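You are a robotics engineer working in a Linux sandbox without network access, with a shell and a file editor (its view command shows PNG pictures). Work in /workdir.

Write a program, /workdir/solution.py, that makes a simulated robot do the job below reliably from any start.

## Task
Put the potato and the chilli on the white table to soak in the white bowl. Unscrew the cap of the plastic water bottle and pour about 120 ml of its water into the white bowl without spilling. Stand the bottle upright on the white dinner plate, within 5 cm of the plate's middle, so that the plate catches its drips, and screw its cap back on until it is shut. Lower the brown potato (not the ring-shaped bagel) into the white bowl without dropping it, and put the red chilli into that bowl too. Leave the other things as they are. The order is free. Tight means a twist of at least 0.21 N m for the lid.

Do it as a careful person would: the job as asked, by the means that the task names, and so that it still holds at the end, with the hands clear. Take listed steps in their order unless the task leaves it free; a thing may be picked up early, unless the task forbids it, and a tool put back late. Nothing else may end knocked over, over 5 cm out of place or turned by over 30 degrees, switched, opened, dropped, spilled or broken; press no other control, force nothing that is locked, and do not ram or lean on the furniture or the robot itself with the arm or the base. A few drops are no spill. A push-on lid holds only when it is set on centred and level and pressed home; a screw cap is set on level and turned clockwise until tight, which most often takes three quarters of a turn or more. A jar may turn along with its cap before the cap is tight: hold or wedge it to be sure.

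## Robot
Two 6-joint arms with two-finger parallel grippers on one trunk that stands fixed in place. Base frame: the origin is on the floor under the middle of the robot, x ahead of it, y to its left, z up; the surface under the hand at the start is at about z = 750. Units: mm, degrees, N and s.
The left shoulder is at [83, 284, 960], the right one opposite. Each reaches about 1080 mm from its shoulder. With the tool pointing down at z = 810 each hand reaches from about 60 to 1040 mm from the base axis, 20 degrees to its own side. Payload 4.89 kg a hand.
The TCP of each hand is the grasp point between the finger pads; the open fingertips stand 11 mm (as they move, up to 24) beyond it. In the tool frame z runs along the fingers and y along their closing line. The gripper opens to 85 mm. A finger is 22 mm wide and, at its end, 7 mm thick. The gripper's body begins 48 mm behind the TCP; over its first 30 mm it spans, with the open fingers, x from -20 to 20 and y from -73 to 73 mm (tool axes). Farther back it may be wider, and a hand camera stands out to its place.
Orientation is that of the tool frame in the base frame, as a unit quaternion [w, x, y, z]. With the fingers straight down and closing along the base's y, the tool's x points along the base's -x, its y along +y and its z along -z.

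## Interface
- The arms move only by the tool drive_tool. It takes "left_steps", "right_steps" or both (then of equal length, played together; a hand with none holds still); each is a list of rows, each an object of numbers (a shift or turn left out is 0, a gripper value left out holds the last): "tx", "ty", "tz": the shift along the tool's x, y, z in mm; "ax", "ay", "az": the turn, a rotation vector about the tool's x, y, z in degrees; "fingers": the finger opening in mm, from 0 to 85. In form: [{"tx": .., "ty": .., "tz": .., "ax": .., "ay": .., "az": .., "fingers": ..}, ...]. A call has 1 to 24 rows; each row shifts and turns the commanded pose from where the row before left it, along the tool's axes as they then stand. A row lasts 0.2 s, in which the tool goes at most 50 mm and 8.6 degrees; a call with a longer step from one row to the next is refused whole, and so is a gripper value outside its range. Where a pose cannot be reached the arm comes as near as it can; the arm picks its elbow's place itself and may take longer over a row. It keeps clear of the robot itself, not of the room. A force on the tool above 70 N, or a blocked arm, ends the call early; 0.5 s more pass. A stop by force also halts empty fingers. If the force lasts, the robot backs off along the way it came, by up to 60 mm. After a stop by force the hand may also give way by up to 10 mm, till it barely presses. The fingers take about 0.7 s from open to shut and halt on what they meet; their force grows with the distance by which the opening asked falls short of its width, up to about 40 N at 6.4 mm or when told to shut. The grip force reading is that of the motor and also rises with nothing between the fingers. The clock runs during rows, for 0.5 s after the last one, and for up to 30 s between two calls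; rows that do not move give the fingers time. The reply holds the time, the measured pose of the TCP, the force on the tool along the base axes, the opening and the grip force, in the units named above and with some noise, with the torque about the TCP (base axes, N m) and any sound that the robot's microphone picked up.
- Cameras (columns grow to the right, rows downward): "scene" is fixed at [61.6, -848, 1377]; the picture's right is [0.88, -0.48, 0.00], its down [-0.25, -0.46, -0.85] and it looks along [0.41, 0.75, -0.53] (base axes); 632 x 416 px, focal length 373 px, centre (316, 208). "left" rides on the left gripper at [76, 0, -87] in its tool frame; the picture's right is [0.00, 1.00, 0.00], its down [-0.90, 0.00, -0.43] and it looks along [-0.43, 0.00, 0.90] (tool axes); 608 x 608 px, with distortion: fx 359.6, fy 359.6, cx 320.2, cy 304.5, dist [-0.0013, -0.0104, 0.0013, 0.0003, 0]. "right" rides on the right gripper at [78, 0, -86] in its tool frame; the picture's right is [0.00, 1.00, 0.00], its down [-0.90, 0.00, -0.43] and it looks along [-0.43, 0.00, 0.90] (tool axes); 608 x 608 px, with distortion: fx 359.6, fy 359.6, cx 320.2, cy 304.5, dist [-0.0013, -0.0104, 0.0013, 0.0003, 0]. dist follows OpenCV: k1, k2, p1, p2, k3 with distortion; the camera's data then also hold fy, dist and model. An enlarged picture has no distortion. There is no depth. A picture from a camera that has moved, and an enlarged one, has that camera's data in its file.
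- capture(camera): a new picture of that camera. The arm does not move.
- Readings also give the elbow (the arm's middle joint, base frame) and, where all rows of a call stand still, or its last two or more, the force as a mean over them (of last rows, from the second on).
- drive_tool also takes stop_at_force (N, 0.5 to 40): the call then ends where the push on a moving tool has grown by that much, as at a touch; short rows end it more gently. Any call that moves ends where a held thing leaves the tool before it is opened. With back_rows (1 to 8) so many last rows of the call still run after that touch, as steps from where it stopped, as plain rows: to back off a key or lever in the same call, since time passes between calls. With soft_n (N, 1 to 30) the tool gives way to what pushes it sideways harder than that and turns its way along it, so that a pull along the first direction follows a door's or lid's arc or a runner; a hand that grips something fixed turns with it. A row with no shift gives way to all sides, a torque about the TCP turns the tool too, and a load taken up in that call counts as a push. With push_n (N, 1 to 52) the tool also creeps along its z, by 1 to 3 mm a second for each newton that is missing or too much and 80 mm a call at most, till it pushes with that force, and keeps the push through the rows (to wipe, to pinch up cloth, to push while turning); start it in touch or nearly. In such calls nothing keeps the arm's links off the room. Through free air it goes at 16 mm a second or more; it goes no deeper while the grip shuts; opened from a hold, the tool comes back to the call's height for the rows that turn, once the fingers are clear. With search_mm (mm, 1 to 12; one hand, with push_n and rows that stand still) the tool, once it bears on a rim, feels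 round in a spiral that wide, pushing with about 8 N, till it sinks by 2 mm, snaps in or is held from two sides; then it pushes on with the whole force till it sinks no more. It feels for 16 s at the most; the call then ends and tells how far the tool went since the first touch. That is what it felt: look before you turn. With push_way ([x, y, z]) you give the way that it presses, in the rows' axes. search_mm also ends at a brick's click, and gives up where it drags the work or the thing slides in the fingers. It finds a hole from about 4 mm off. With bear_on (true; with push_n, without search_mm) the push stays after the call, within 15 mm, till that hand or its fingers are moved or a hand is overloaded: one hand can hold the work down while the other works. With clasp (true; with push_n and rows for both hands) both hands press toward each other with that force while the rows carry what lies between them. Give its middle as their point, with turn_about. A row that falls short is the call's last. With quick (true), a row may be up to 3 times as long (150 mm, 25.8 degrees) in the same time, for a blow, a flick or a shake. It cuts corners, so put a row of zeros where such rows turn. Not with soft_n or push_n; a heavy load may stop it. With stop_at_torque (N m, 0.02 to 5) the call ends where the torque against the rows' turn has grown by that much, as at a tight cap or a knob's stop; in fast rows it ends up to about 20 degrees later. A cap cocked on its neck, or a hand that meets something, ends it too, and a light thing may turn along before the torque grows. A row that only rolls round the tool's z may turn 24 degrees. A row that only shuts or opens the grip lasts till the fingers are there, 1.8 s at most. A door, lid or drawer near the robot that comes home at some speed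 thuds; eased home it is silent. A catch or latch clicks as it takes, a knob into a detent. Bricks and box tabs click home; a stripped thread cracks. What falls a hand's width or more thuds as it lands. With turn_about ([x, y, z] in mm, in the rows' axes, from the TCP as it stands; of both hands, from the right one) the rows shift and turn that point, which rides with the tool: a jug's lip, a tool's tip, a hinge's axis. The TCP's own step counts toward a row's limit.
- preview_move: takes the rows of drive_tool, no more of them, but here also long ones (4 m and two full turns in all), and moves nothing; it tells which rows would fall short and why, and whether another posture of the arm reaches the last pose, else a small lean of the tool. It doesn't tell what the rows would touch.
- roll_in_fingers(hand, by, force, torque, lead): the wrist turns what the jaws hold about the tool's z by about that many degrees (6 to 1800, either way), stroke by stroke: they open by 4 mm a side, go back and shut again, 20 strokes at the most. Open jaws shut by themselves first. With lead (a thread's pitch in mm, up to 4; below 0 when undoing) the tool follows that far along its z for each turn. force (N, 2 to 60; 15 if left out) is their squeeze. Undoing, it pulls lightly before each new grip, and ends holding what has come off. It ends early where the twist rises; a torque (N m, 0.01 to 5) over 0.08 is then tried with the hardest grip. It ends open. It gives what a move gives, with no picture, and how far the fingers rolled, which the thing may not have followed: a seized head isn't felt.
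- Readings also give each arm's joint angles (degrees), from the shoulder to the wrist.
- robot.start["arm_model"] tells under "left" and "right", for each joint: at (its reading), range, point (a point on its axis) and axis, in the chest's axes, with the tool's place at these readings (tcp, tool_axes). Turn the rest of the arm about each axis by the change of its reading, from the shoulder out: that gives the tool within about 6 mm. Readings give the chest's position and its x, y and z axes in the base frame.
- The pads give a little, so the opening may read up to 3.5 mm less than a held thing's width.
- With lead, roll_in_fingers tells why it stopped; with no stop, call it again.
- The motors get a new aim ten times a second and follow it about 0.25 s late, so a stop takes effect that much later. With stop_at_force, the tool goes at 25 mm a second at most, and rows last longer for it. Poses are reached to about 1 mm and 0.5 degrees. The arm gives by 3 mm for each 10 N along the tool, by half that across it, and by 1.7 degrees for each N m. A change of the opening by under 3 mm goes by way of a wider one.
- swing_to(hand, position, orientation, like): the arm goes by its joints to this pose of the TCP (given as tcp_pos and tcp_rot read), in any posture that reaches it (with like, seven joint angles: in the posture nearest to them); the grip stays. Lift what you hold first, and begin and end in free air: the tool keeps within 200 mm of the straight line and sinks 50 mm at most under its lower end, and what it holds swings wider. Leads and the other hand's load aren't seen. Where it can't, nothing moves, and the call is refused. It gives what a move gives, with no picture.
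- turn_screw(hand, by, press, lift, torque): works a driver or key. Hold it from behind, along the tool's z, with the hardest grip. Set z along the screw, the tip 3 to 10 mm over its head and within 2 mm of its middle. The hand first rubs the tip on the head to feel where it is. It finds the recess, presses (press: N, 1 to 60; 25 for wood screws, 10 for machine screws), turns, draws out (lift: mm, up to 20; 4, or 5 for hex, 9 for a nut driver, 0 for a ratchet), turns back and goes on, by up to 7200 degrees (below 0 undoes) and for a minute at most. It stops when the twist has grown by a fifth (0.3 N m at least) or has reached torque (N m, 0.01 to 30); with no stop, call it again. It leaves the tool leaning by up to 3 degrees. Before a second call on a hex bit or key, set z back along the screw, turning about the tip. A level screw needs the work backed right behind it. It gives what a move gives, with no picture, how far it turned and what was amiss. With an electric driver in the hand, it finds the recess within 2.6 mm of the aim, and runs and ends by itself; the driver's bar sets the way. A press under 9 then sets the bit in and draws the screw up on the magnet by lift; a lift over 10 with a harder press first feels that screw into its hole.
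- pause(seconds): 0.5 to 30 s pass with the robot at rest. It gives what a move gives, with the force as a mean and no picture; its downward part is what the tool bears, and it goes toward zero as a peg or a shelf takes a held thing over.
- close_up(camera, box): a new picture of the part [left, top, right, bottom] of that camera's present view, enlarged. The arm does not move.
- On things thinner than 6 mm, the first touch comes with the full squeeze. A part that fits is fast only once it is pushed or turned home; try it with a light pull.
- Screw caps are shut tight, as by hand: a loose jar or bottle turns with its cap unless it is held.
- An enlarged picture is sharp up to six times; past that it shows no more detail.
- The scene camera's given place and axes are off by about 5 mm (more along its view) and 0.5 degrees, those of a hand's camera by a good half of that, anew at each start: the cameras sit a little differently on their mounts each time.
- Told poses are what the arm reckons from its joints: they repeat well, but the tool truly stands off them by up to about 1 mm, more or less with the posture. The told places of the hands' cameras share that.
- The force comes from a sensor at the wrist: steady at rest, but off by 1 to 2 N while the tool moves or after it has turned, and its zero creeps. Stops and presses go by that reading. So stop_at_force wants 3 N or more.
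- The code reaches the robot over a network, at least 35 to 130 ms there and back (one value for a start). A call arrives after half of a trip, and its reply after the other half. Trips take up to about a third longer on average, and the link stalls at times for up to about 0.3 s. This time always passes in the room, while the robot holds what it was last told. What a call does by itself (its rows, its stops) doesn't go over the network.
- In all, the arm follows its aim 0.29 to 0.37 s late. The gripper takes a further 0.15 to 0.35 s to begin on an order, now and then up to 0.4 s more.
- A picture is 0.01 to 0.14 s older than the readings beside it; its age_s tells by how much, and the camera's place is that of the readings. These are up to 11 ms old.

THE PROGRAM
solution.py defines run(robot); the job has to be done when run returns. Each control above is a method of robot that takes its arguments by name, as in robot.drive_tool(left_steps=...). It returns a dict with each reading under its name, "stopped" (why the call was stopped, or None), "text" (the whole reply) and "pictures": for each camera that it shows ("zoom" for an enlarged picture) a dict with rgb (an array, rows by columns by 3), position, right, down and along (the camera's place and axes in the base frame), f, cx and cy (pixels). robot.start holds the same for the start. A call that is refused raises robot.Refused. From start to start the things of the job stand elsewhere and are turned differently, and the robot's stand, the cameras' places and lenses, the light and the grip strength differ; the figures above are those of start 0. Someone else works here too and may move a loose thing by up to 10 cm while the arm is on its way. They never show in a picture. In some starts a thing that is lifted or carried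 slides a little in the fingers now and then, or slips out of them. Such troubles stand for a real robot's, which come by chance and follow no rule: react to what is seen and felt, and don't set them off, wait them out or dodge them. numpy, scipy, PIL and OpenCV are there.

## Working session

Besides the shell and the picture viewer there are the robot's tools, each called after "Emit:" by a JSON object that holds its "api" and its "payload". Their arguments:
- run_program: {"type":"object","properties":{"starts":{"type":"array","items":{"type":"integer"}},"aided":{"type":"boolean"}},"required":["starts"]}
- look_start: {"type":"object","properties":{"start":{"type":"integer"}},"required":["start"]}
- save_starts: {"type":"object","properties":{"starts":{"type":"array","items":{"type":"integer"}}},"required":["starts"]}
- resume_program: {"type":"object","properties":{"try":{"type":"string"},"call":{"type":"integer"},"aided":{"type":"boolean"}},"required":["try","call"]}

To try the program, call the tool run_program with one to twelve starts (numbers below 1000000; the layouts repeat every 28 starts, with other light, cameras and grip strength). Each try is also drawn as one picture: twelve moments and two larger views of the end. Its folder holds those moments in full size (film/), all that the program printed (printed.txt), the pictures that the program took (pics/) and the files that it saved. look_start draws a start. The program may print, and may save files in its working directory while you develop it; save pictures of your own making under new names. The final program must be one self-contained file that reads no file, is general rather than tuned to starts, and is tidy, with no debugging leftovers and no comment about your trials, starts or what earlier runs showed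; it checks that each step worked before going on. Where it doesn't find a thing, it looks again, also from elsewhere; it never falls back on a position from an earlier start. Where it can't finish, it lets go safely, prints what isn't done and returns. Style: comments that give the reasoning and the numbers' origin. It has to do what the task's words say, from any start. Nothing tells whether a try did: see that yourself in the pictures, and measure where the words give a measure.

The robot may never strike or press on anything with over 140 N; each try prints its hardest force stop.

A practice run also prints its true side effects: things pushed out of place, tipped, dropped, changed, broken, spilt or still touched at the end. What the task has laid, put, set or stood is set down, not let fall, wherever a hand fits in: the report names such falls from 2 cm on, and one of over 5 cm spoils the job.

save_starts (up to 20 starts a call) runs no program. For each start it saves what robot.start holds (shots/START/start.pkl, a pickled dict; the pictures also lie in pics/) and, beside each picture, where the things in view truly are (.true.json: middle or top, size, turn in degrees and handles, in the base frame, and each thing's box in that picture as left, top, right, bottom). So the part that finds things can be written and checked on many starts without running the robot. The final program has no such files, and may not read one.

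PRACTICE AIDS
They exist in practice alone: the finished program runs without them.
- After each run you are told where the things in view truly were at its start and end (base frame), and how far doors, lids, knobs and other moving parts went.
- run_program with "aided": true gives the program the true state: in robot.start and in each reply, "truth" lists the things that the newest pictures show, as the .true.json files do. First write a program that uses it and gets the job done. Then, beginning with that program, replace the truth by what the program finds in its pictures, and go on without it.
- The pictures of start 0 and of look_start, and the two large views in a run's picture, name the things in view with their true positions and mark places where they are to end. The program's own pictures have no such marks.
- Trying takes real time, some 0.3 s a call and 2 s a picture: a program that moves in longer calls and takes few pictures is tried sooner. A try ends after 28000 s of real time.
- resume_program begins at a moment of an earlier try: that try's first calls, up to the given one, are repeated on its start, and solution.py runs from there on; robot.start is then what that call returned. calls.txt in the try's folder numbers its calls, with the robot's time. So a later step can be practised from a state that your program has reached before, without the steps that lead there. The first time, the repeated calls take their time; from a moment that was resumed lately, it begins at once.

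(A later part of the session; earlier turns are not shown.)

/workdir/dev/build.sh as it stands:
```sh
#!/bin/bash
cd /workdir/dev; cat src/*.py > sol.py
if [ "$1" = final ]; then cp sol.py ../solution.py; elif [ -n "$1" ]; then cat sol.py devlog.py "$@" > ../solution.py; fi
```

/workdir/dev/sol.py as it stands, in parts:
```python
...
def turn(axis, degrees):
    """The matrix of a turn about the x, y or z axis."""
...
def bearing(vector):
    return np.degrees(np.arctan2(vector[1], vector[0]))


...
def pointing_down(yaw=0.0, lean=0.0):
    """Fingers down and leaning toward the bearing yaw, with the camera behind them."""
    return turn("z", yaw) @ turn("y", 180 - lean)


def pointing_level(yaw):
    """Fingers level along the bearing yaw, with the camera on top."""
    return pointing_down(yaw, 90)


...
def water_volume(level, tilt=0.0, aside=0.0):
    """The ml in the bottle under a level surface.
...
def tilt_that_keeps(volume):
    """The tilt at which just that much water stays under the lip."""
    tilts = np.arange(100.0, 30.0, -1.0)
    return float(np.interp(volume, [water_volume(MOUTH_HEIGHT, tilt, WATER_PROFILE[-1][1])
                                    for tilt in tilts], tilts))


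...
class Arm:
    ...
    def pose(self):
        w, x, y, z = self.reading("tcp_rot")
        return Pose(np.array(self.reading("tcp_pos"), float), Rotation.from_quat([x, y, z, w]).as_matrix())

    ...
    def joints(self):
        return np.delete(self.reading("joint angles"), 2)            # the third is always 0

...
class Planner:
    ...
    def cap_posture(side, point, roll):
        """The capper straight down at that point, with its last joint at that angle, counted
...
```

```bash
cd /workdir/dev; cat src/6_plan.py; cat t6.py; cat common.py
```

```text
# ---------------------------------------------------------------------------------------------
# Planning: every choice of a grip or a way is the cheapest one that the arm reaches with room
# ---------------------------------------------------------------------------------------------
CARRY_HEIGHT = GRIP_HEIGHT + 115.0         # the bottle's foot passes 30 mm over the tallest dish
STAND_OFF = 85.0                           # from here the holder's camera sees the whole bottle
CAP_GRIP = CAP_TOP + 10.0                  # the TCP's height with the fingertips at the cap's lower edge
CAP_HOVER = 85.0                           # from here the neck is seen past a held cap
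CAP_WIND = 150.0                           # the last joint's angle before screwing: 315 degrees to go
VEGETABLE_HOVER = 130.0
# The stream leaves the lip slowly and lands a little ahead of it, near the bowl's middle.
LIP_SHORT_OF_MIDDLE = 20.0

Choice = namedtuple("Choice", "cost postures detail", defaults=(None,))
Pour = namedtuple("Pour", "yaw way height")            # way: +1 tips the bottle to the tool's y


def cheapest(choices, key=lambda choice: choice.cost):
    return min(choices, key=key, default=None)


def travel_cost(joints_a, joints_b):
    return 0.15 * np.abs(joints_a - joints_b).max() + 25 * (wrist_of(joints_a) != wrist_of(joints_b))


def pour_pose(pour, bowl, tilt, mouth):
    """The holder's pose with the bottle tipped that far and its lip over the bowl."""
    level = pointing_level(pour.yaw)
    axes = level @ turn("z", pour.way * tilt)
    lip = above(bowl, pour.height) - LIP_SHORT_OF_MIDDLE * pour.way * level[:, 1]
    return Pose(lip - axes @ (mouth + (0, pour.way * MOUTH_RADIUS, 0)), axes)


def pour_lead_in(pour, bowl, tilt, mouth):
    """From upright at carrying height to that tilt. The hand tips first and sinks after, since
    the lower finger's knuckle swings over the bowl's rim on the way."""
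    end = pour_pose(pour, bowl, tilt, mouth)
    rise = TABLE + CARRY_HEIGHT - end.point[2]
    return [Pose(end.point + left * rise * UP, pointing_level(pour.yaw) @ turn("z", pour.way * share * tilt))
            for share, left in ((0, 1), (0.3, 1), (0.6, 0.7), (0.85, 0.35), (1, 0))]


class Planner:
    def __init__(self, table):
        self.table = table

    @staticmethod
    def body(side, joints, opening=OPEN, load=NOTHING):
        """Balls over an arm, its hand and its load, and how near these come to the arm's root."""
        pose, links = arm_chain(side, joints)
        hand = np.concatenate([hand_balls(round(opening)), load])
        root, forearm = link_balls(links[:3]), link_balls(links[3:5])
        outer = np.concatenate([placed(hand, pose), link_balls(links[5:])])
        folded = min(gap(outer, root), gap(placed(hand[hand[:, 2] > -150], pose), forearm))
        return np.concatenate([outer, forearm, root[root[:, 2] > SHOULDER[2] + 1]]), folded

    def room(self, side, postures, opening=OPEN, load=NOTHING, without=(), others=None):
        """The least room that the arm has in any of these postures."""
        least = np.inf
        for each in postures:
            balls, folded = self.body(side, each.joints, opening, load)
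            large = balls[balls[:, 3] > 40]                          # fingers and loads may touch the table
            least = min(least, folded + 10, self.table.room(balls, without),
                        np.min(large[:, 2] - large[:, 3]) - TABLE,
                        np.inf if others is None else gap(balls, others) - 15)
        return least

    def rate(self, side, poses, wrist, need, detail=None, **surroundings):
        """A Choice for going through these poses, or None without that much room."""
        postures = []
        for pose in poses:
            postures.append(posture(side, pose, wrist))
            if postures[-1] is None:
                return None
        room = self.room(side, postures, **surroundings)
        if room < need:
            return None
        strain = max(max(30 - joint_room(p.joints), 0) + max(40 - abs(p.joints[4]), 0) for p in postures)
        return Choice(2 * max(need + 20 - room, 0) + strain, postures, detail)

    def bottle_grips(self, side):
        """Ways to come at the standing bottle from the side: high behind it, behind it, at it."""
        place = self.table.places["bottle"]
        for yaw, wrist in itertools.product(range(-180, 180, 10), (-1, 1)):
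            at = Pose(above(place, self.table.floor(place) + GRIP_HEIGHT), pointing_level(yaw))
            lift = (CARRY_HEIGHT - GRIP_HEIGHT) * UP
            behind = backed_off(at, STAND_OFF)
            choice = self.rate(side, [shifted(behind, lift), behind, backed_off(at, STAND_OFF / 2), at,
                                      shifted(at, lift)], wrist, 10, without=("bottle",))
            if choice:
                yield choice

    def bottle_stands(self, side, place):
        """Ways to stand the held bottle at a place: over it, and down."""
        for yaw, wrist in itertools.product(range(-180, 180, 10), (-1, 1)):
            poses = [Pose(above(place, height), pointing_level(yaw))
                     for height in (CARRY_HEIGHT, self.table.floor(place) + GRIP_HEIGHT)]
            choice = self.rate(side, poses + [backed_off(pose, STAND_OFF) for pose in poses[::-1]],
                               wrist, 10, without=("bottle",))
            if choice:
                yield choice

    def plate_stands(self, side):
        """As bottle_stands, on the plate: off its middle only as far as the reach demands."""
        plate = self.table.places["plate"]
        inward = heading(bearing(shoulder(side)[:2] - plate))[:2]
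        for off in (0, 15, 28):
            for choice in self.bottle_stands(side, plate + off * inward):
                yield choice._replace(cost=choice.cost + 0.8 * off)

    @staticmethod
    def cap_posture(side, point, roll):
        """The capper straight down at that point, with its last joint at that angle, counted
        anticlockwise from above."""
        for yaw in (0, 90):
            joints = solve_joints(side, Pose(point, pointing_down(yaw)), 1)
            if joints is not None:
                return posture(side, Pose(point, pointing_down(
                    yaw + roll + MIRROR[side][1, 1] * joints[5])), 1)
        return None

    def with_capper(self, side, stands):
        """Those of the stands at which the other hand can also work on the cap."""
        for stand in stands:
            down = stand.postures[1]
            cap = down.pose.point + (CAP_GRIP - GRIP_HEIGHT) * UP
            postures = [self.cap_posture(other(side), cap + rise * UP, roll) for rise, roll in
                        ((CAP_HOVER, CAP_WIND), (0, 160), (0, 80), (0, 0), (0, -80), (0, -160))]
            if any(each is None for each in postures):
                continue
            room = self.room(other(side), postures, 50, without=("bottle",),
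                             others=self.body(side, down.joints, 63)[0])
            if room > 10:
                stretch = max(35 - postures[0].joints[2], 0)
                yield stand._replace(cost=stand.cost + max(35 - room, 0) + stretch)

    def cap_stands(self, side, fallback):
        """Stands for the work on the cap: on the plate, or else on the table near fallback."""
        stands = list(self.with_capper(side, self.plate_stands(side)))
        cells = self.table.cells
        spots = sorted(cells[(np.round(cells / 8) % 10 == 0).all(1)], key=lambda c: apart(c, fallback))
        for spot in [fallback, *spots[:40]]:
            if stands:
                break
            well_on_table = np.sum(np.linalg.norm(cells - spot, axis=1) < 48) > 0.95 * np.pi * 6 ** 2
            free = self.table.room(bottle_balls(above(spot, 0)), ("bottle",))
            if spot is fallback and free > 5 or well_on_table and free > 25:
                stands = [stand._replace(cost=stand.cost + 40 + 0.1 * apart(spot, fallback))
                          for stand in self.with_capper(side, self.bottle_stands(side, spot))]
        return stands

    def rate_pour(self, side, pour, wrist, mouth, need=12):
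        bowl = self.table.places["bowl"]
        poses = pour_lead_in(pour, bowl, 72, mouth) + [pour_pose(pour, bowl, 92, mouth)]
        return self.rate(side, poses, wrist, need, pour, opening=63, load=HELD_BOTTLE, without=("bottle",))

    def pours(self, side, mouth):
        """Ways to pour, each with the lip as low as the hand's room allows."""
        for yaw, way, wrist in itertools.product(range(-180, 180, 15), (-1, 1), (-1, 1)):
            for over_rim in (50, 60, 75, 90):
                choice = self.rate_pour(side, Pour(yaw, way, BOWL_HEIGHT + over_rim), wrist, mouth)
                if choice:
                    yield choice._replace(cost=0.5 * choice.cost + over_rim - 50)
                    break

    def holder_plan(self, side):
        """The cheapest grip on the bottle for that hand, with all that follows counted in."""
        stands = self.cap_stands(side, self.table.places["bottle"])
        pours = list(self.pours(side, np.array([MOUTH_HEIGHT - GRIP_HEIGHT, 0, 0])))
        if not (stands and pours and any(self.plate_stands(side))):
            return None
        stands = [stand._replace(cost=stand.cost + self.onward(stand, pours)) for stand in stands]
        return cheapest(grip._replace(cost=grip.cost + self.onward(grip, stands))
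                        for grip in self.bottle_grips(side))

    @staticmethod
    def onward(choice, following):
        return min(each.cost + travel_cost(choice.postures[0].joints, each.postures[0].joints)
                   for each in following)

    def vegetable_grips(self, side, name):
        """Ways to take a lying thing across its length: over it, and at it.

        The hand leans only as far as its reach or the neighbours demand.
        """
        balls = self.table.balls[name]
        radius, floor = balls[0, 3], balls[0, 2] - balls[0, 3]
        if name == "potato":
            spots, width, openings = [(balls[:, :3].mean(0), balls[-2:].sum(0) - balls[:2].sum(0), 0)], 60, (OPEN, 74)
        else:                                                        # it is bent: take its way at the spot
            spots = [(balls[k, :3], balls[k + 1] - balls[k - 1], 6 * abs(k - 4)) for k in range(2, 7)]
            width, openings = 15, (40, 28)
        shut = hand_balls(width)
        candidates = []
        for (spot, along, cost), half, skew, lean, bank in itertools.product(
                spots, (0, 180), (0, -15, 15), (0, -10, 10, -20, 20, -30, 30, -40, 40), (0, -10, 10, -20, 20)):
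            axes = pointing_down(bearing(along) + half + skew, lean) @ turn("x", bank)
            # The pads meet the thing at its middle, 15 mm from their ends if the table allows.
            at = Pose(spot - (fingertip_reach(width) - min(15, radius - 2)) * axes[:, 2], axes)
            tips = placed(shut, at)
            at = shifted(at, max(floor + 2 - np.min(tips[:, 2] - tips[:, 3]), 0) * UP)
            if posture(side, at, 1):
                candidates.append((cost + 0.7 * abs(skew) + 0.6 * abs(lean) + 1.2 * abs(bank), at))
        best = np.inf
        for cost, at in sorted(candidates, key=lambda candidate: candidate[0]):
            if cost > best + 15:
                break
            for opening, tight in zip(openings, (0, 14)):
                choice = self.rate(side, [backed_off(at, VEGETABLE_HOVER), backed_off(at, 35), at], 1, -6,
                                   opening, opening=opening, without=(name,))
                if choice:
                    best = min(best, choice.cost + cost + tight)
                    yield choice._replace(cost=choice.cost + cost + tight)

    def bowl_drops(self, side, name, load, width, axes_at_grip):
        """Ways to lay the held thing into the bowl, as deep as it goes: over it, and in it.

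        The chilli is laid aside of the middle, and the potato beside it as far as there is space.
        """
        bowl = self.table.places["bowl"]
        heap = [self.table.balls[each] for each in self.table.balls if self.table.in_bowl(each)]
        hand = hand_balls(round(min(width + 10, OPEN))) + (0, 0, 0, 3)
        upright = Rotation.align_vectors([-UP], [axes_at_grip[:, 2]])[0].as_rotvec()
        shares = (0, 0.35, 0.7, 1) if np.linalg.norm(upright) > 0.05 else (0,)
        middle = load[:, :3].mean(0)
        for yaw, share in itertools.product(range(-180, 180, 20), shares):
            axes = turn("z", yaw) @ Rotation.from_rotvec(share * upright).as_matrix() @ axes_at_grip
            if not posture(side, Pose(above(bowl, 40), axes), 1):
                continue
            ahead, aside = heading(bearing(axes[:, 0])), heading(bearing(axes[:, 1]))
            options = []
            for forth, off in itertools.product((-10, 0, 10), (-24, -16, -8, 0, 8, 16, 24)):
                pose = Pose(above(bowl, 0) + forth * ahead + off * aside - axes @ middle, axes)
                thing, fingers = placed(load, pose), placed(hand, pose)
                rest = max([bowl_overlap(thing, bowl).max()] + [heap_overlap(thing, h) for h in heap])
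                stop = max([rest, bowl_overlap(fingers, bowl).max()] + [heap_overlap(fingers, h) for h in heap])
                cost = stop + 2 * (stop - rest) - (0.6 * abs(off) if name == "chilli" and not heap else 0)
                options.append((cost, shifted(pose, stop * UP)))
            cost, pose = min(options, key=lambda option: option[0])
            choice = self.rate(side, [shifted(pose, VEGETABLE_HOVER * UP), pose], 1, 5,
                               opening=width + 10, without=("bowl", "chilli", "potato"))
            if choice:
                yield choice._replace(cost=choice.cost + 3 * cost)

    def viewpoints(self, side, place, radius, opening, load, others):
        """Postures from which the hand's camera sees a circle round that place, past the other arm."""
        rim = above(place, 30) + radius * circle(12)
        for yaw, lean, distance in itertools.product(range(-150, 181, 30), (-10, 10, 25), (400, 520, 640)):
            axes = pointing_down(yaw, lean)
            # 10 degrees ahead of the tool's z is the middle of the view that the fingers leave free.
            camera = above(place, 30) - distance * pointing_down(yaw, lean + 10)[:, 2]
            choice = self.rate(side, [Pose(camera - axes @ (77, 0, -87), axes)], 1, 30,
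                               opening=opening, load=load, others=others)
            if choice:
                rays = (rim - camera) / np.linalg.norm(rim - camera, axis=1, keepdims=True)
                misses = np.linalg.norm(np.cross(rays[:, None], others[:, :3] - camera), axis=2)
                hidden = (misses < others[:, 3] + 5).any(1).mean()
                yield choice._replace(cost=choice.cost + 80 * hidden + 0.03 * distance + 0.2 * lean)

    def route(self, side, start, goal, opening, load, others):
        """Postures from start to goal, in three legs (up, across, down), or None.

        Across, the joints turn evenly: that keeps a level hand level and a bottle upright.
        """
        swings = wrist_of(start.joints) != wrist_of(goal.joints)
        surroundings = dict(opening=opening, load=load, others=others)
        need = min(25.0, self.room(side, [start, goal], **surroundings) - 3)
        # swing_to may sink by 50 mm and takes its own way, so it is made well over all things.
        lowest = 300 if "bottle" not in self.table.places else 400
        for height in ((lowest, 480, 560) if swings else (0, 230, 300, 380, 480)):
            up, down = self.rise(side, start, height), self.rise(side, goal, height)
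            if up is None or down is None:
                continue
            count = int(np.abs(up[-1].joints - down[-1].joints).max() / 4) + 2
            across = [Posture(arm_chain(side, joints)[0], joints)
                      for joints in np.linspace(up[-1].joints, down[-1].joints, count)[1:-1]]
            if self.room(side, up + across + down, **surroundings) >= need:
                return up, across, down[::-1]
        return None

    @staticmethod
    def rise(side, start, height):
        """Postures straight up to that height, drawing in where the arm would be stretched out."""
        postures = [start]
        inward = heading(bearing(shoulder(side) - start.pose.point))
        while postures[-1].pose.point[2] < TABLE + height - 1:
            last = postures[-1]
            lift = min(40.0, TABLE + height - last.pose.point[2]) * UP
            steps = (posture(side, shifted(last.pose, lift + draw * inward), wrist_of(start.joints))
                     for draw in (0, 15, 30, 50))
            postures.append(next((step for step in steps if step), None))
            if postures[-1] is None:
                return None
        return postures


from common import *
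import sol as S,time,sys
# clutter in the table's frame (layout 14), moved with the plug
def world(s):
    T=truth(s); t=S.Table()
    plug={0:(646,388),1:(496,338),4:(696,288),17:(796,338),22:(746,388),24:(746,388)}.get(s) or T['wide usb plug']['centre'][:2]
    sg=-1 if s==9 else 1
    M=lambda x,y:np.array(plug)+sg*(np.array([x,y])-[746,388])
    C=[]
    for (x,y),r,h in (((910,143),55,60),((880,-60),18,35),((915,-70),18,35),((950,-60),18,35),((990,-30),18,35),((1019,-192),88,85),((900,-490),42,85),((990,-420),38,60),((1110,-400),45,110),((800,-520),20,35),((780,-580),14,25),((770,-690),55,30),((900,800),110,85),((1060,800),110,240)):
        C.append(S.revolved(((0,h),(r,h),(r,0)),8)+S.above(M(x,y),0))
    t.set_clutter(np.concatenate(C))
    g=S.Grid.workspace(8.0).places.reshape(-1,2); a,b=np.sort([M(430,-800),M(1210,1200)],0); t.cells=g[((g>a)&(g<b)).all(1)]
    for n,m in (('bowl','cereal bowl'),('plate','dinner plate'),('bottle','lid')): t.put(n,T[m]['centre'])
    u,v=np.meshgrid(np.arange(-50,50),np.arange(-35,35)); 
    for n,mask in (('potato',(u/42.5)**2+(v/30.5)**2<1),('chilli',(abs(u)<45)&(abs(v-u*u/130+8)<8))):
        f=np.c_[u[mask],v[mask]]@S.turn('z',T[n]['yaw'])[:2,:2].T+T[n]['centre'][:2]
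        t.put(n,f.mean(0),S.vegetable_balls(n,f))
    return t
if __name__=='__main__':
  for s in range(int(sys.argv[1]),28,2):
    t=world(s); P=S.Planner(t); t0=time.time(); o=f'{s:2d}'
    for side in S.SIDES:
        c=P.holder_plan(side)
        if c:
            st=S.cheapest(P.cap_stands(side,t.places['bottle'])); po=S.cheapest(P.pours(side,np.array([98,0,0.])))
            o+=f" | {side[0]} {c.cost:3.0f} grip {S.bearing(c.postures[0].pose.axes[:,2]):4.0f} q6 {c.postures[3].joints[4]:4.0f} st {S.apart(st.postures[0].pose.point,t.places['plate']):3.0f} {st.cost:2.0f} h {po.detail.height:.0f}"
        else: o+=f' | {side[0]} none {len(list(P.bottle_grips(side)))} {len(list(P.plate_stands(side)))}'
    t1=time.time()
    for n in ('chilli','potato'):
        cs=[(c,side) for side in S.SIDES for c in P.vegetable_grips(side,n)]
        if not cs: o+=' | none'; continue
        c,side=min(cs,key=lambda x:x[0].cost); o+=f" | {side[0]} {c.cost:.0f} tilt {np.degrees(np.arccos(-c.postures[0].pose.axes[2,2])):.0f}"
    print(o,f'| {t1-t0:.0f}s {time.time()-t1:.0f}s',flush=True)
import json,pickle,numpy as np,cv2,glob,os
def truth(s):
    T={}
    for c in ('scene','left','right'):
        for t in json.load(open(f'/workdir/shots/{s}/pics/000_{c}.true.json'))['things']:
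            e=T.setdefault(t['name'],dict(t)); e['box_'+c]=t.get('box')
    return T
def start(s): return pickle.load(open(f'/workdir/shots/{s}/start.pkl','rb'))
def save(n,im): cv2.imwrite('/workdir/view/'+n,im[...,::-1] if im.ndim==3 else im)
def sheet(ims,cols):
    h=max(i.shape[0] for i in ims); w=max(i.shape[1] for i in ims)
    rows=(len(ims)+cols-1)//cols
    o=np.zeros((rows*h,cols*w,3),np.uint8)
    for k,i in enumerate(ims):
        if i.ndim==2: i=np.dstack([i]*3)
        o[k//cols*h:k//cols*h+i.shape[0],k%cols*w:k%cols*w+i.shape[1]]=i
    return o
def loadpic(f):
    p=json.load(open(f[:-4]+'.json')); p={k:(np.array(v) if isinstance(v,list) else v) for k,v in p.items()}
    p['rgb']=cv2.imread(f)[...,::-1].copy(); p['file']=f; return p
def pics(run,pat='*'): return [loadpic(f) for f in sorted(glob.glob(f'/workdir/runs/{run}/pics/{pat}.png'))]
def photo_of(S,p,side,s,opening=85.2,err=(0,0,0)):
    """rebuild a Photo (with tool pose) from a saved picture"""
    from scipy.spatial.transform import Rotation
    d=start(s) if os.path.exists(f'/workdir/shots/{s}') else start(0)
    p0=d['pictures'][side]; q=d[side+'_tcp_rot']; R=Rotation.from_quat([*q[1:],q[0]]).as_matrix()
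    A0=np.array([p0['right'],p0['down'],p0['along']]); A=np.array([p['right'],p['down'],p['along']])
    Q=A.T@A0
    return S.Photo(p,S.Pose(p['position']+Q@(d[side+'_tcp_pos']-p0['position']),Q@R),opening,err)
def survey(S,s,run='005'):
    out=[];E={}
    for side in ('left','right'):
        P=pics(f'{run}_start{s}','*'+side)[:3]
        E[side]=S.mount_error([photo_of(S,p,side,s) for p in P])
        out+=[photo_of(S,p,side,s,err=E[side]) for p in P]
    return out,E
np.set_printoptions(precision=1,suppress=True,linewidth=170)
```

```bash
cd /workdir/dev; python - <<'E'
import re
p='src/2_robot.py'; s=open(p).read()
s=s.replace("    return pointing_down(yaw, 90)\n","    return pointing_down(yaw, 90) @ turn(\"z\", 180)\n")
open(p,'w').write(s)
E
./build.sh; python -c "
import sol as S,numpy as np
print(S.pointing_level(0).round(2)); print(S.pointing_down(0).round(2))
for side in S.SIDES:
    for r in (150,0,-150):
        p=S.Planner.cap_posture(side,np.array([600,0,980.]),r); print(side,r,p.joints.round(0),S.bearing(-p.pose.axes[:,0]).round())
"
(timeout 550 python t6.py 0 > /tmp/a0.txt 2>&1 &  timeout 550 python t6.py 1 > /tmp/a1.txt 2>&1; wait); cat /tmp/a0.txt /tmp/a1.txt | sort -n; cat lib0.py e2.py e3.py e4.py
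```

```text
[[-0. -0.  1.]
 [ 0. -1.  0.]
 [ 1.  0.  0.]]
[[-1.  0.  0.]
 [ 0.  1.  0.]
 [-0.  0. -1.]]
left 150 [ 27.  27.  80. 107.  90. 150.] 123.0
left 0 [ 27.  27.  80. 107.  90.  -0.] -27.0
left -150 [  27.   27.   80.  107.   90. -150.] -177.0
right 150 [  27.   27.   80.  107.   90. -150.] 177.0
right 0 [ 27.  27.  80. 107.  90.  -0.] 27.0
right -150 [ 27.  27.  80. 107.  90. 150.] -123.0
 0 | l  81 grip -110 q6   43 st   0  9 h 117 | r  74 grip   70 q6  -64 st 575 50 h 117 | l 41 tilt 30 | l 0 tilt 0 | 9s 2s
 1 | l  78 grip -180 q6   84 st   0 34 h 117 | r  87 grip  170 q6   34 st 588 56 h 117 | l 6 tilt 10 | l 0 tilt 0 | 14s 2s
 2 | l  39 grip  -40 q6  -49 st   0  7 h 117 | r  75 grip   60 q6  -49 st 439 50 h 117 | l 0 tilt 0 | l 6 tilt 10 | 5s 3s
 3 | l  65 grip -140 q6   67 st   0 10 h 117 | r  78 grip   90 q6  -47 st   0 14 h 117 | l 0 tilt 0 | l 0 tilt 0 | 12s 2s
 4 | l  51 grip    0 q6 -125 st   0  7 h 117 | r  70 grip   20 q6 -112 st 450 47 h 117 | r 45 tilt 22 | l 0 tilt 0 | 9s 9s
 5 | l  56 grip -160 q6   75 st   0 10 h 117 | r  76 grip   80 q6  -60 st   0 10 h 117 | l 0 tilt 0 | l 0 tilt 0 | 12s 3s
 6 | l  76 grip   30 q6 -118 st   0  8 h 117 | r  98 grip   50 q6  -97 st   0 29 h 117 | l 24 tilt 30 | l 0 tilt 0 | 9s 2s
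 7 | l  41 grip   30 q6 -126 st   0  7 h 117 | r  75 grip   30 q6 -111 st 653 47 h 117 | r 6 tilt 10 | l 0 tilt 0 | 6s 2s
 8 | l  81 grip  170 q6   70 st   0  8 h 117 | r  76 grip  150 q6   40 st 460 50 h 117 | r 24 tilt 20 | r 0 tilt 0 | 7s 4s
 9 | l  75 grip    0 q6 -132 st 482 50 h 117 | r none 8 0 | l 0 tilt 0 | r 0 tilt 0 | 5s 1s
10 | l  64 grip   10 q6 -135 st   0  8 h 117 | r  73 grip   70 q6  -48 st 475 50 h 117 | l 0 tilt 0 | l 24 tilt 20 | 7s 2s
11 | l  64 grip   10 q6 -129 st   0  8 h 117 | r  73 grip   40 q6  -95 st 461 49 h 117 | l 24 tilt 40 | l 0 tilt 0 | 6s 1s
12 | l  77 grip  -70 q6   40 st   0  7 h 117 | r  76 grip   80 q6  -61 st 760 49 h 117 | l 12 tilt 10 | l 0 tilt 0 | 6s 1s
13 | l  74 grip -110 q6   44 st   0  8 h 117 | r  73 grip   60 q6  -78 st 580 50 h 117 | l 6 tilt 10 | l 0 tilt 0 | 9s 3s
14 | l  35 grip    0 q6 -130 st   0  7 h 117 | r  70 grip   10 q6 -117 st 304 48 h 117 | l 27 tilt 22 | l 0 tilt 0 | 6s 2s
15 | l  70 grip  -30 q6 -112 st   0  7 h 117 | r  71 grip  140 q6   44 st 352 50 h 117 | r 19 tilt 30 | l 0 tilt 0 | 10s 2s
16 | l  47 grip   20 q6 -119 st   0  7 h 117 | r  74 grip   30 q6 -112 st 607 48 h 117 | l 0 tilt 0 | l 2 tilt 0 | 6s 2s
17 | l  69 grip   20 q6 -119 st   0 24 h 117 | r  77 grip   20 q6 -117 st 643 50 h 117 | l 0 tilt 0 | l 30 tilt 31 | 6s 3s
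18 | l  57 grip   30 q6 -123 st   0  7 h 117 | r  75 grip   50 q6  -92 st 707 48 h 117 | l 0 tilt 0 | l 0 tilt 0 | 7s 2s
19 | l  55 grip   20 q6 -124 st   0  7 h 117 | r  71 grip   40 q6 -101 st 607 47 h 117 | l 12 tilt 0 | l 0 tilt 0 | 7s 5s
20 | l  47 grip    0 q6 -116 st   0  7 h 117 | r 110 grip  130 q6   21 st 508 67 h 117 | l 28 tilt 30 | l 0 tilt 0 | 8s 4s
21 | l  74 grip   10 q6 -123 st   0  8 h 117 | r  71 grip   40 q6 -100 st 565 49 h 117 | l 0 tilt 0 | l 0 tilt 0 | 7s 3s
22 | l 100 grip -120 q6   41 st  15 29 h 117 | r  73 grip   70 q6  -55 st 707 50 h 117 | l 12 tilt 10 | l 0 tilt 0 | 5s 6s
23 | l  43 grip   10 q6 -113 st   0  8 h 117 | r  80 grip   10 q6 -120 st 530 50 h 117 | l 0 tilt 0 | l 0 tilt 0 | 6s 2s
24 | l  57 grip  -10 q6 -122 st   0  7 h 117 | r  90 grip   60 q6  -49 st 373 58 h 117 | l 0 tilt 0 | l 0 tilt 0 | 7s 2s
25 | l  62 grip   20 q6 -125 st   0  7 h 117 | r  71 grip   40 q6 -100 st 743 47 h 117 | r 0 tilt 0 | l 0 tilt 0 | 6s 2s
26 | l  43 grip   20 q6 -126 st   0  8 h 117 | r  73 grip   30 q6 -108 st 589 47 h 117 | l 0 tilt 0 | l 0 tilt 0 | 6s 1s
27 | l  58 grip    0 q6 -116 st   0 20 h 117 | r  76 grip   60 q6  -56 st   0 12 h 117 | l 9 tilt 10 | l 0 tilt 0 | 10s 4s
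import numpy as np, cv2, pickle
from scipy.spatial.transform import Rotation
np.set_printoptions(precision=2,suppress=True,linewidth=160)
UP=np.array([0,0,1.]); MIRROR=np.diag([1.,-1,1])
def rot(axis,deg):
    c,s=np.cos(np.radians(deg)),np.sin(np.radians(deg))
    return np.array({'x':[[1,0,0],[0,c,-s],[0,s,c]],'y':[[c,0,s],[0,1,0],[-s,0,c]],'z':[[c,-s,0],[s,c,0],[0,0,1]]}[axis])
DOWN=np.diag([-1.,1,-1])
def down(yaw=0): return rot('z',yaw)@DOWN
def level(az): return rot('z',az)@np.array([[0,0,1.],[0,-1,0],[1,0,0]])
R0=np.array([[-1.,0,0],[0,0,1],[0,1,0]])
def ik(side,p,R,flip):
    if side=='left': p,R=MIRROR@p,MIRROR@R@MIRROR
    w=p-242*R[:,2]-[60,-420,960]; rho=np.hypot(w[0],w[1])
    if rho<140: return None
    q1=np.degrees(np.arctan2(w[1],w[0])-np.arcsin(134/rho))
    A=rot('z',-q1); w=A@w; Q=A@R; z=Q[:,2]
    q6=flip*np.degrees(np.arccos(np.clip(z[1],-1,1)))
    phi=np.degrees(np.arctan2(-z[0]*flip,-z[2]*flip))
    E=(rot('y',phi)@rot('x',-q6)).T@Q@R0.T
    q7=np.degrees(np.arctan2(E[0,2],E[0,0]))
    u=w-100*rot('y',phi)[:,0]; d2=u[0]**2+u[2]**2
    c=(d2-425**2-392**2)/(2*425*392)
    if abs(c)>1: return None
    q4=np.arccos(c); q2=np.degrees(np.arctan2(u[0],u[2])-np.arctan2(392*np.sin(q4),425+392*np.cos(q4))); q4=np.degrees(q4)
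    q5=(q2+q4-phi+76)%360-76
    return np.array([q1,q2,0,q4,q5,q6,q7])
class Bot:
    def __init__(s,robot): s.r=robot; s.s=robot.start; s.T={}; s.note(robot.start); s.n=0; s.log=[]
    def note(s,o):
        for t in o.get('truth') or []: s.T[t['name']]=t
    def call(s,name,show=False,**k):
        o=getattr(s.r,name)(**k); s.n+=1; s.note(o)
        if 'left_tcp_pos' in o: s.s=o
        if o.get('stopped') or show: print('#',s.n,name,'stopped:',o.get('stopped'), o['text'] if show else '')
        return o
    def pose(s,h):
        q=s.s[h+'_tcp_rot']; return np.array(s.s[h+'_tcp_pos']),Rotation.from_quat([*q[1:],q[0]]).as_matrix()
    def rows(s,h,poses,step=40,turn=7,fingers=None):
        p0,Ra=s.pose(h); rows=[]
        for p,R in poses:
            p=np.array(p,float); rv=Rotation.from_matrix(Ra.T@R).as_rotvec()
            n=int(max(1,np.ceil(np.linalg.norm(p-p0)/step),np.ceil(np.degrees(np.linalg.norm(rv))/turn)))
            for i in range(n):
                Q=Ra@Rotation.from_rotvec(rv*i/n).as_matrix()
                r=dict(zip(('tx','ty','tz','ax','ay','az'),map(float,[*(Q.T@(p-p0)/n),*np.degrees(rv/n)])))
                if fingers is not None: r['fingers']=fingers
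                rows.append(r)
            p0,Ra=p,R
        return rows
    def path(s,h,poses,step=40,turn=7,fingers=None,**k):
        rows=s.rows(h,poses,step,turn,fingers)
        for i in range(0,len(rows),24):
            o=s.call('drive_tool',**{h+'_steps':rows[i:i+24]},**k)
            if o['stopped']: break
        p,R=s.pose(h); e=np.linalg.norm(p-poses[-1][0])
        if e>2: print('  off',h,p-poses[-1][0])
        return o
    def move(s,h,p,R=None,**k): return s.path(h,[(np.array(p,float),s.pose(h)[1] if R is None else R)],**k)
    def grip(s,h,w,**k): return s.call('drive_tool',**{h+'_steps':[{'fingers':w},{},{}]},**k)
    def swing(s,h,p,R,flip,**k):
        q=Rotation.from_matrix(R).as_quat(); like=ik(h,np.array(p,float),R,flip)
        o=s.call('swing_to',hand=h,position=[float(x) for x in p],orientation=[float(x) for x in (q[3],*q[:3])],like=[float(x) for x in like],**k)
        print('swing',like,s.s[h+'_joint angles'],s.s['clock']); return o
    def pic(s,c,box=None):
        o=s.call('capture',camera=c) if box is None else s.call('close_up',camera=c,box=[int(b) for b in box])
        return list(o['pictures'].values())[0]
    def zoom(s,pt,r):
        c=s.r.start['pictures']['scene'] if not hasattr(s,'scene') else s.scene
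        d=np.array(pt)-c['position']; z=d@c['along']; u=c['cx']+c['f']*(d@c['right'])/z; v=c['cy']+c['f']*(d@c['down'])/z; k=c['f']*r/z
        try: return s.pic('scene',[max(0,u-k),max(0,v-k),min(632,u+k),min(416,v+k)])
        except s.r.Refused as e: print(e)
    def show(s,h,tag=''):
        o=s.s; print(tag,'#',s.n,'t',o['clock'],'p',o[h+'_tcp_pos'],'F',o[h+'_ft_force'],'M',o[h+'_moment'],'w',o[h+'_grip_width'],o[h+'_finger_force'])
def run(robot):
    b=Bot(robot); T=b.T; b.scene=b.pic('scene')
    B=np.array(T['still water bottle']['centre']); W=np.array(T['cereal bowl']['centre']); P=np.array(T['dinner plate']['centre'])
    H,C='right','left'
    b.move(C,[600,150,1100]); b.move(C,[740,170,1000],down(90))
    g,R=b.pose(H); b.pic(H)
    b.call('pause',seconds=2,show=True)
    b.move(H,g+[0,0,100],step=15); b.call('pause',seconds=2); b.show(H,'lifted'); b.pic(H)
    az=15; R=level(az)
    def pose(t,h):
        Q=R@rot('z',-t)   # top goes to tool -y = left
        lip=np.array([98,-12,0.]); d=-R[:,1]
        return np.array([W[0],W[1],h])-15*d-Q@lip,Q
    b.path(H,[pose(0,1063)],step=20,turn=4); b.call('pause',seconds=2); b.show(H,'over'); b.pic(C)
    b.path(H,[pose(t,np.interp(t,[0,30,60,72],[1063,1020,910,865])) for t in range(4,73,4)],step=20,turn=4.1)
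    b.call('pause',seconds=2); b.show(H,'72'); b.pic(H); b.zoom(W+[0,-40,60],130)
    for t in (75,77,78,79,80,81,82,83,84,85):
        b.path(H,[pose(t,865)],turn=0.5)
        for k in range(2):
            b.call('pause',seconds=2); b.show(H,str(t))
        b.pic(H); b.pic(C); print('   ',np.degrees(np.arccos(b.pose(H)[1][2,0])),T['still water bottle'])
        if t in(80,83): b.zoom(W+[0,-40,60],130)
    b.path(H,[pose(t,np.interp(t,[0,30,60,72],[1063,1020,910,865])) for t in range(80,-1,-4)],step=20,turn=4.1)
    b.call('pause',seconds=2); b.show(H,'back'); b.pic(H); b.pic(C); b.zoom(W,100)
    print(T)
import time
def both(b,L,Rr):
    a=b.rows('left',[L],45,8); c=b.rows('right',[Rr],45,8); n=max(len(a),len(c))
    b.call('drive_tool',left_steps=a+[{}]*(n-len(a)+1),right_steps=c+[{}]*(n-len(c)+1))
def run(robot):
    b=Bot(robot); t0=time.time(); ts=[]
    for x,z,tilt in ((400,1320,0),(720,1300,8)):
        R=rot('y',-tilt)@down()
        both(b,([x,250,z],R),([x,-250,z],R)); ts.append(time.time()-t0)
        b.pic('left'); b.pic('right'); ts.append(time.time()-t0)
    print('T',round(t0%10000),np.round(ts,1))
import time
def run(robot):
    b=Bot(robot); T=b.T; b.scene=b.pic('scene'); H,C='right','left'; t0=time.time()
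    def rep(tag,o):
        extra=[l for l in o['text'].split('\n') if not l.startswith(('left','right','chest','clock'))]
        b.show(C,tag); b.show(H,'   holder'); b.zoom([586,6,960],45); print('    ',round(time.time()-t0),extra,b.s[C+'_joint angles'][6],[T['lid'][k] for k in('centre','yaw','tilt')],[T['still water bottle'][k] for k in('centre','yaw','tilt')])
    for off in ([0,0],[2.5,0]):
        b.move(C,[586+off[0],6+off[1],994],step=10)
        o=b.move(C,[586+off[0],6+off[1],974],step=1,stop_at_force=4); rep('touch',o)
        if off[0]==0:
            for k in range(3):
                o=b.call('drive_tool',left_steps=[{'az':10}]*10,push_n=6,stop_at_torque=0.4); rep('turn',o)
                if o['stopped']: break
        o=b.call('roll_in_fingers',hand=C,by=900,force=30,torque=0.5,lead=3); rep('roll',o)
        o=b.call('roll_in_fingers',hand=C,by=90,force=30,torque=0.5,lead=3); rep('roll2',o)
        if off[0]: break
        b.move(C,[586,6,976],step=10)
        o=b.call('roll_in_fingers',hand=C,by=-900,force=40,torque=1.5,lead=-3); rep('undo',o)
        p,_=b.pose(C); b.move(C,p+[0,0,30],step=5)
```

```bash
cd /workdir/dev; cat t4.py t5.py e1.py sheet.py; python -c "
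import sol as S
for l in (124.2,90.25,85): v=S.water_volume(l); print(l,v,S.tilt_that_keeps(v))
"; cat ../runs/003_start14/calls.txt | cut -c1-160; ls ../runs
```

```text
from common import *
import sol as S,time
for s in range(12):
    t0=time.time(); P,E=survey(S,s); T=truth(s); g=S.Grid.workspace(2.0); t1=time.time()
    pl=S.find_rim(P,g,S.PLATE_RADIUS,S.PLATE_HEIGHT); bo=S.find_rim(P,g,S.BOWL_RADIUS,S.BOWL_HEIGHT,(pl.place,170))
    R={'dinner plate':pl,'cereal bowl':bo,'lid':S.find_by_colour(P,g,'cap'),'potato':S.find_by_colour(P,g,'potato'),'chilli':S.find_by_colour(P,g,'chilli')}
    print(s,E['left'],E['right'],' '.join(f"{n[-5:]} {r.place-T[n]['centre'][:2]} {r.score:.2f}" if r else n+' NONE' for n,r in R.items()),f'{t1-t0:.1f} {time.time()-t1:.1f}')
from common import *
import sol as S,time
s=14
L=pics('003_start14','*left'); Rr=pics('003_start14','*right')+pics('004_start14','*right')
EL=S.mount_error([photo_of(S,p,'left',s) for p in L[:3]]); ER=S.mount_error([photo_of(S,p,'right',s) for p in Rr[:3]]); print(EL,ER)
for p,w in zip(L[1:4],(85,85,50)):
    print(S.find_cap_top(photo_of(S,p,'left',s,w,EL),(586,6),0),S.find_cap_top(photo_of(S,p,'left',s,w),(586,6),0))
for k,p in enumerate(Rr[1:]):
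    if 8<k<18: continue
    ph=photo_of(S,p,'right',s,85 if k<4 else 63,ER); cam=(ph.origin-ph.pose.point)@ph.pose.axes
    print(p['file'][-13:],end='')
    X=S.find_ring(ph); print('    ',X,None if X is None else ph.pose.point+ph.pose.axes@X)
    foot=np.array([586,6,750.]) if k<6 else ph.pose.point-[0,0,115.4]
    if k<7 or k>17: print('    level',S.find_water_level(ph,S.Pose(foot,np.eye(3))))
print('neck',S.find_neck(photo_of(S,L[5],'left',s,31,EL),(586,6),0))
ims=[]
for s in (1,2,9,6):
    P,E=survey(S,s); T=truth(s); t0=time.time()
    B=T['lid']['centre']; known=np.array([(B[0],B[1],750+h,38) for h in range(20,220,20)])
    g=S.Grid.workspace(8.0); C=S.find_clutter(P,g.places[S.find_table(P,g)],known); print(len(C),time.time()-t0)
    H=np.zeros((160,240),np.float32); np.maximum.at(H,((C[:,0]/8).astype(int),((C[:,1]+950)/8).astype(int)),C[:,2]-750)
    im=cv2.applyColorMap(np.clip(H*2,0,255).astype(np.uint8),cv2.COLORMAP_TURBO)[...,::-1]; ims.append(cv2.resize(im,None,fx=2.5,fy=2.5,interpolation=0))
save('s.png',sheet(ims,2))
def run(robot):
    b=Bot(robot); T=b.T
    B=np.array(T['still water bottle']['centre']); W=np.array(T['cereal bowl']['centre']); P=np.array(T['dinner plate']['centre'])
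    b.zoom(B,125)
    H,C='right','left'
    az=35; R=level(az); z=R[:,2]
    g=np.array([B[0],B[1],865])
    print(ik(H,g,R,-1),ik(H,g,R,1))
    b.move(C,[560,400,1200],show=True)
    b.swing(H,g-150*z+[0,0,150],R,-1,show=True)
    b.zoom(g-280*z+[0,0,170],230)
    b.move(H,g-200*z+[0,0,30]); b.pic(H)
    b.move(H,g-100*z+[0,0,10]); b.pic(H)
    b.move(H,g-60*z); b.pic(H)
    b.move(H,g,step=15); b.pic(H)
    b.grip(H,0,show=True); b.pic(H)
    b.zoom(g-100*z,230)
    top=np.array([B[0],B[1],966])
    b.move(C,top+[0,0,100],down(-20)); b.pic(C)
    b.move(C,top+[0,0,40]); b.pic(C)
    b.move(C,top+[0,0,10],step=10,fingers=50); b.pic(C)
    b.zoom(top+[0,0,50],160)
    b.zoom(top,50)
    o=b.call('roll_in_fingers',hand=C,by=-720,force=40,torque=1.5,lead=-3,show=True)
    b.zoom(top,50); b.pic(C)
    print(T['lid'],T['still water bottle'])
    p,_=b.pose(C)
    b.move(C,p+[0,0,30],step=5,stop_at_force=6,show=True)
    b.zoom(top,50); b.pic(C)
    print(T['lid'],T['still water bottle'])
import sys,glob
from common import *
d=glob.glob('/workdir/runs/'+sys.argv[1]+'*')[0]; pat=sys.argv[2]; size=int(sys.argv[3]); cols=int(sys.argv[4])
fs=sorted(glob.glob(d+'/pics/*'+pat+'*.png'))
if len(sys.argv)>5: fs=eval('fs['+sys.argv[5]+']') if ':' in sys.argv[5] else [f for f in fs if int(os.path.basename(f).split('_')[0]) in eval('['+sys.argv[5]+']')]
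ims=[]
for f in fs:
    im=cv2.imread(f)[...,::-1]; k=size/max(im.shape[:2]); im=cv2.resize(im,None,fx=k,fy=k,interpolation=cv2.INTER_AREA).copy()
    cv2.putText(im,os.path.basename(f)[:-4],(3,16),0,0.55,(255,0,0),2); ims.append(im)
save('s.png',sheet(ims,cols)); print(len(ims))
124.2 366.8438272279042 79.26084838357642
90.25 263.2383269007838 84.15749105374742
85 247.18302914905394 84.86210740696959
1 0.1 s close_up
2 1.6 s drive_tool
3 5.7 s swing_to
4 5.8 s close_up
5 7.3 s drive_tool
6 7.4 s capture
7 8.8 s drive_tool
8 8.8 s capture
9 10.0 s drive_tool
10 10.1 s capture
11 11.8 s drive_tool
12 11.9 s capture
13 14.3 s drive_tool
14 14.4 s capture
15 14.5 s close_up
16 17.6 s drive_tool
17 17.7 s capture
18 18.9 s drive_tool
19 19.0 s capture
20 20.5 s drive_tool
21 20.6 s capture
22 20.7 s close_up
23 20.8 s close_up
24 45.1 s roll_in_fingers
25 45.2 s close_up
26 45.2 s capture
27 47.2 s drive_tool
28 47.3 s close_up
29 47.4 s capture
003_start14
004_start14
005_start0
005_start1
005_start10
005_start11
005_start2
005_start3
005_start4
005_start5
005_start6
005_start7
005_start8
005_start9
006_start14
```

```bash
cd /workdir/dev; python t5.py 2>&1 | tail -32
```

```text
[ 1.4  0.1 -5.1] [ 1.2 -2.3  0.9]
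[586.2   6. ] [585.9   4.8]
[586.5   6. ] [585.4   4.9]
[586.8   5.9] [584.9   5.2]
007_right.png     [ 56.6   0.6 212.4] [596.6  12.9 952. ]
    level None
009_right.png     [ 77.8   1.6 102.9] [588.2   7.2 952. ]
    level 124.75
011_right.png     [85.5  0.9 61.9] [588.1   6.7 951. ]
    level 124.75
014_right.png     [85.7  0.3 -0.2] [586.5   5.9 951.2]
    level 124.25
016_right.png     [85.5 -0.1  0. ] [586.2   6.4 951.1]
    level 124.25
038_right.png     [85.5 -0.1 -0. ] [586.1   6.8 951. ]
    level 124.0
043_right.png     [85.4 -0.2 -0.1] [ 586.2    6.7 1050.7]
    level 123.25
051_right.png     [85.7 -0.4  1.7] [745.2 -24.3 872.1]
057_right.png     [85.5 -0.1  0.1] [745.5 -24.2 871.5]
118_right.png     [85.4 -0.1 -0.1] [ 744.4  -20.7 1050.1]
    level 90.25
neck [574.5  27.5]
13724 1.3032572269439697
10413 1.034203290939331
12127 1.1299962997436523
10581 1.0484113693237305
```

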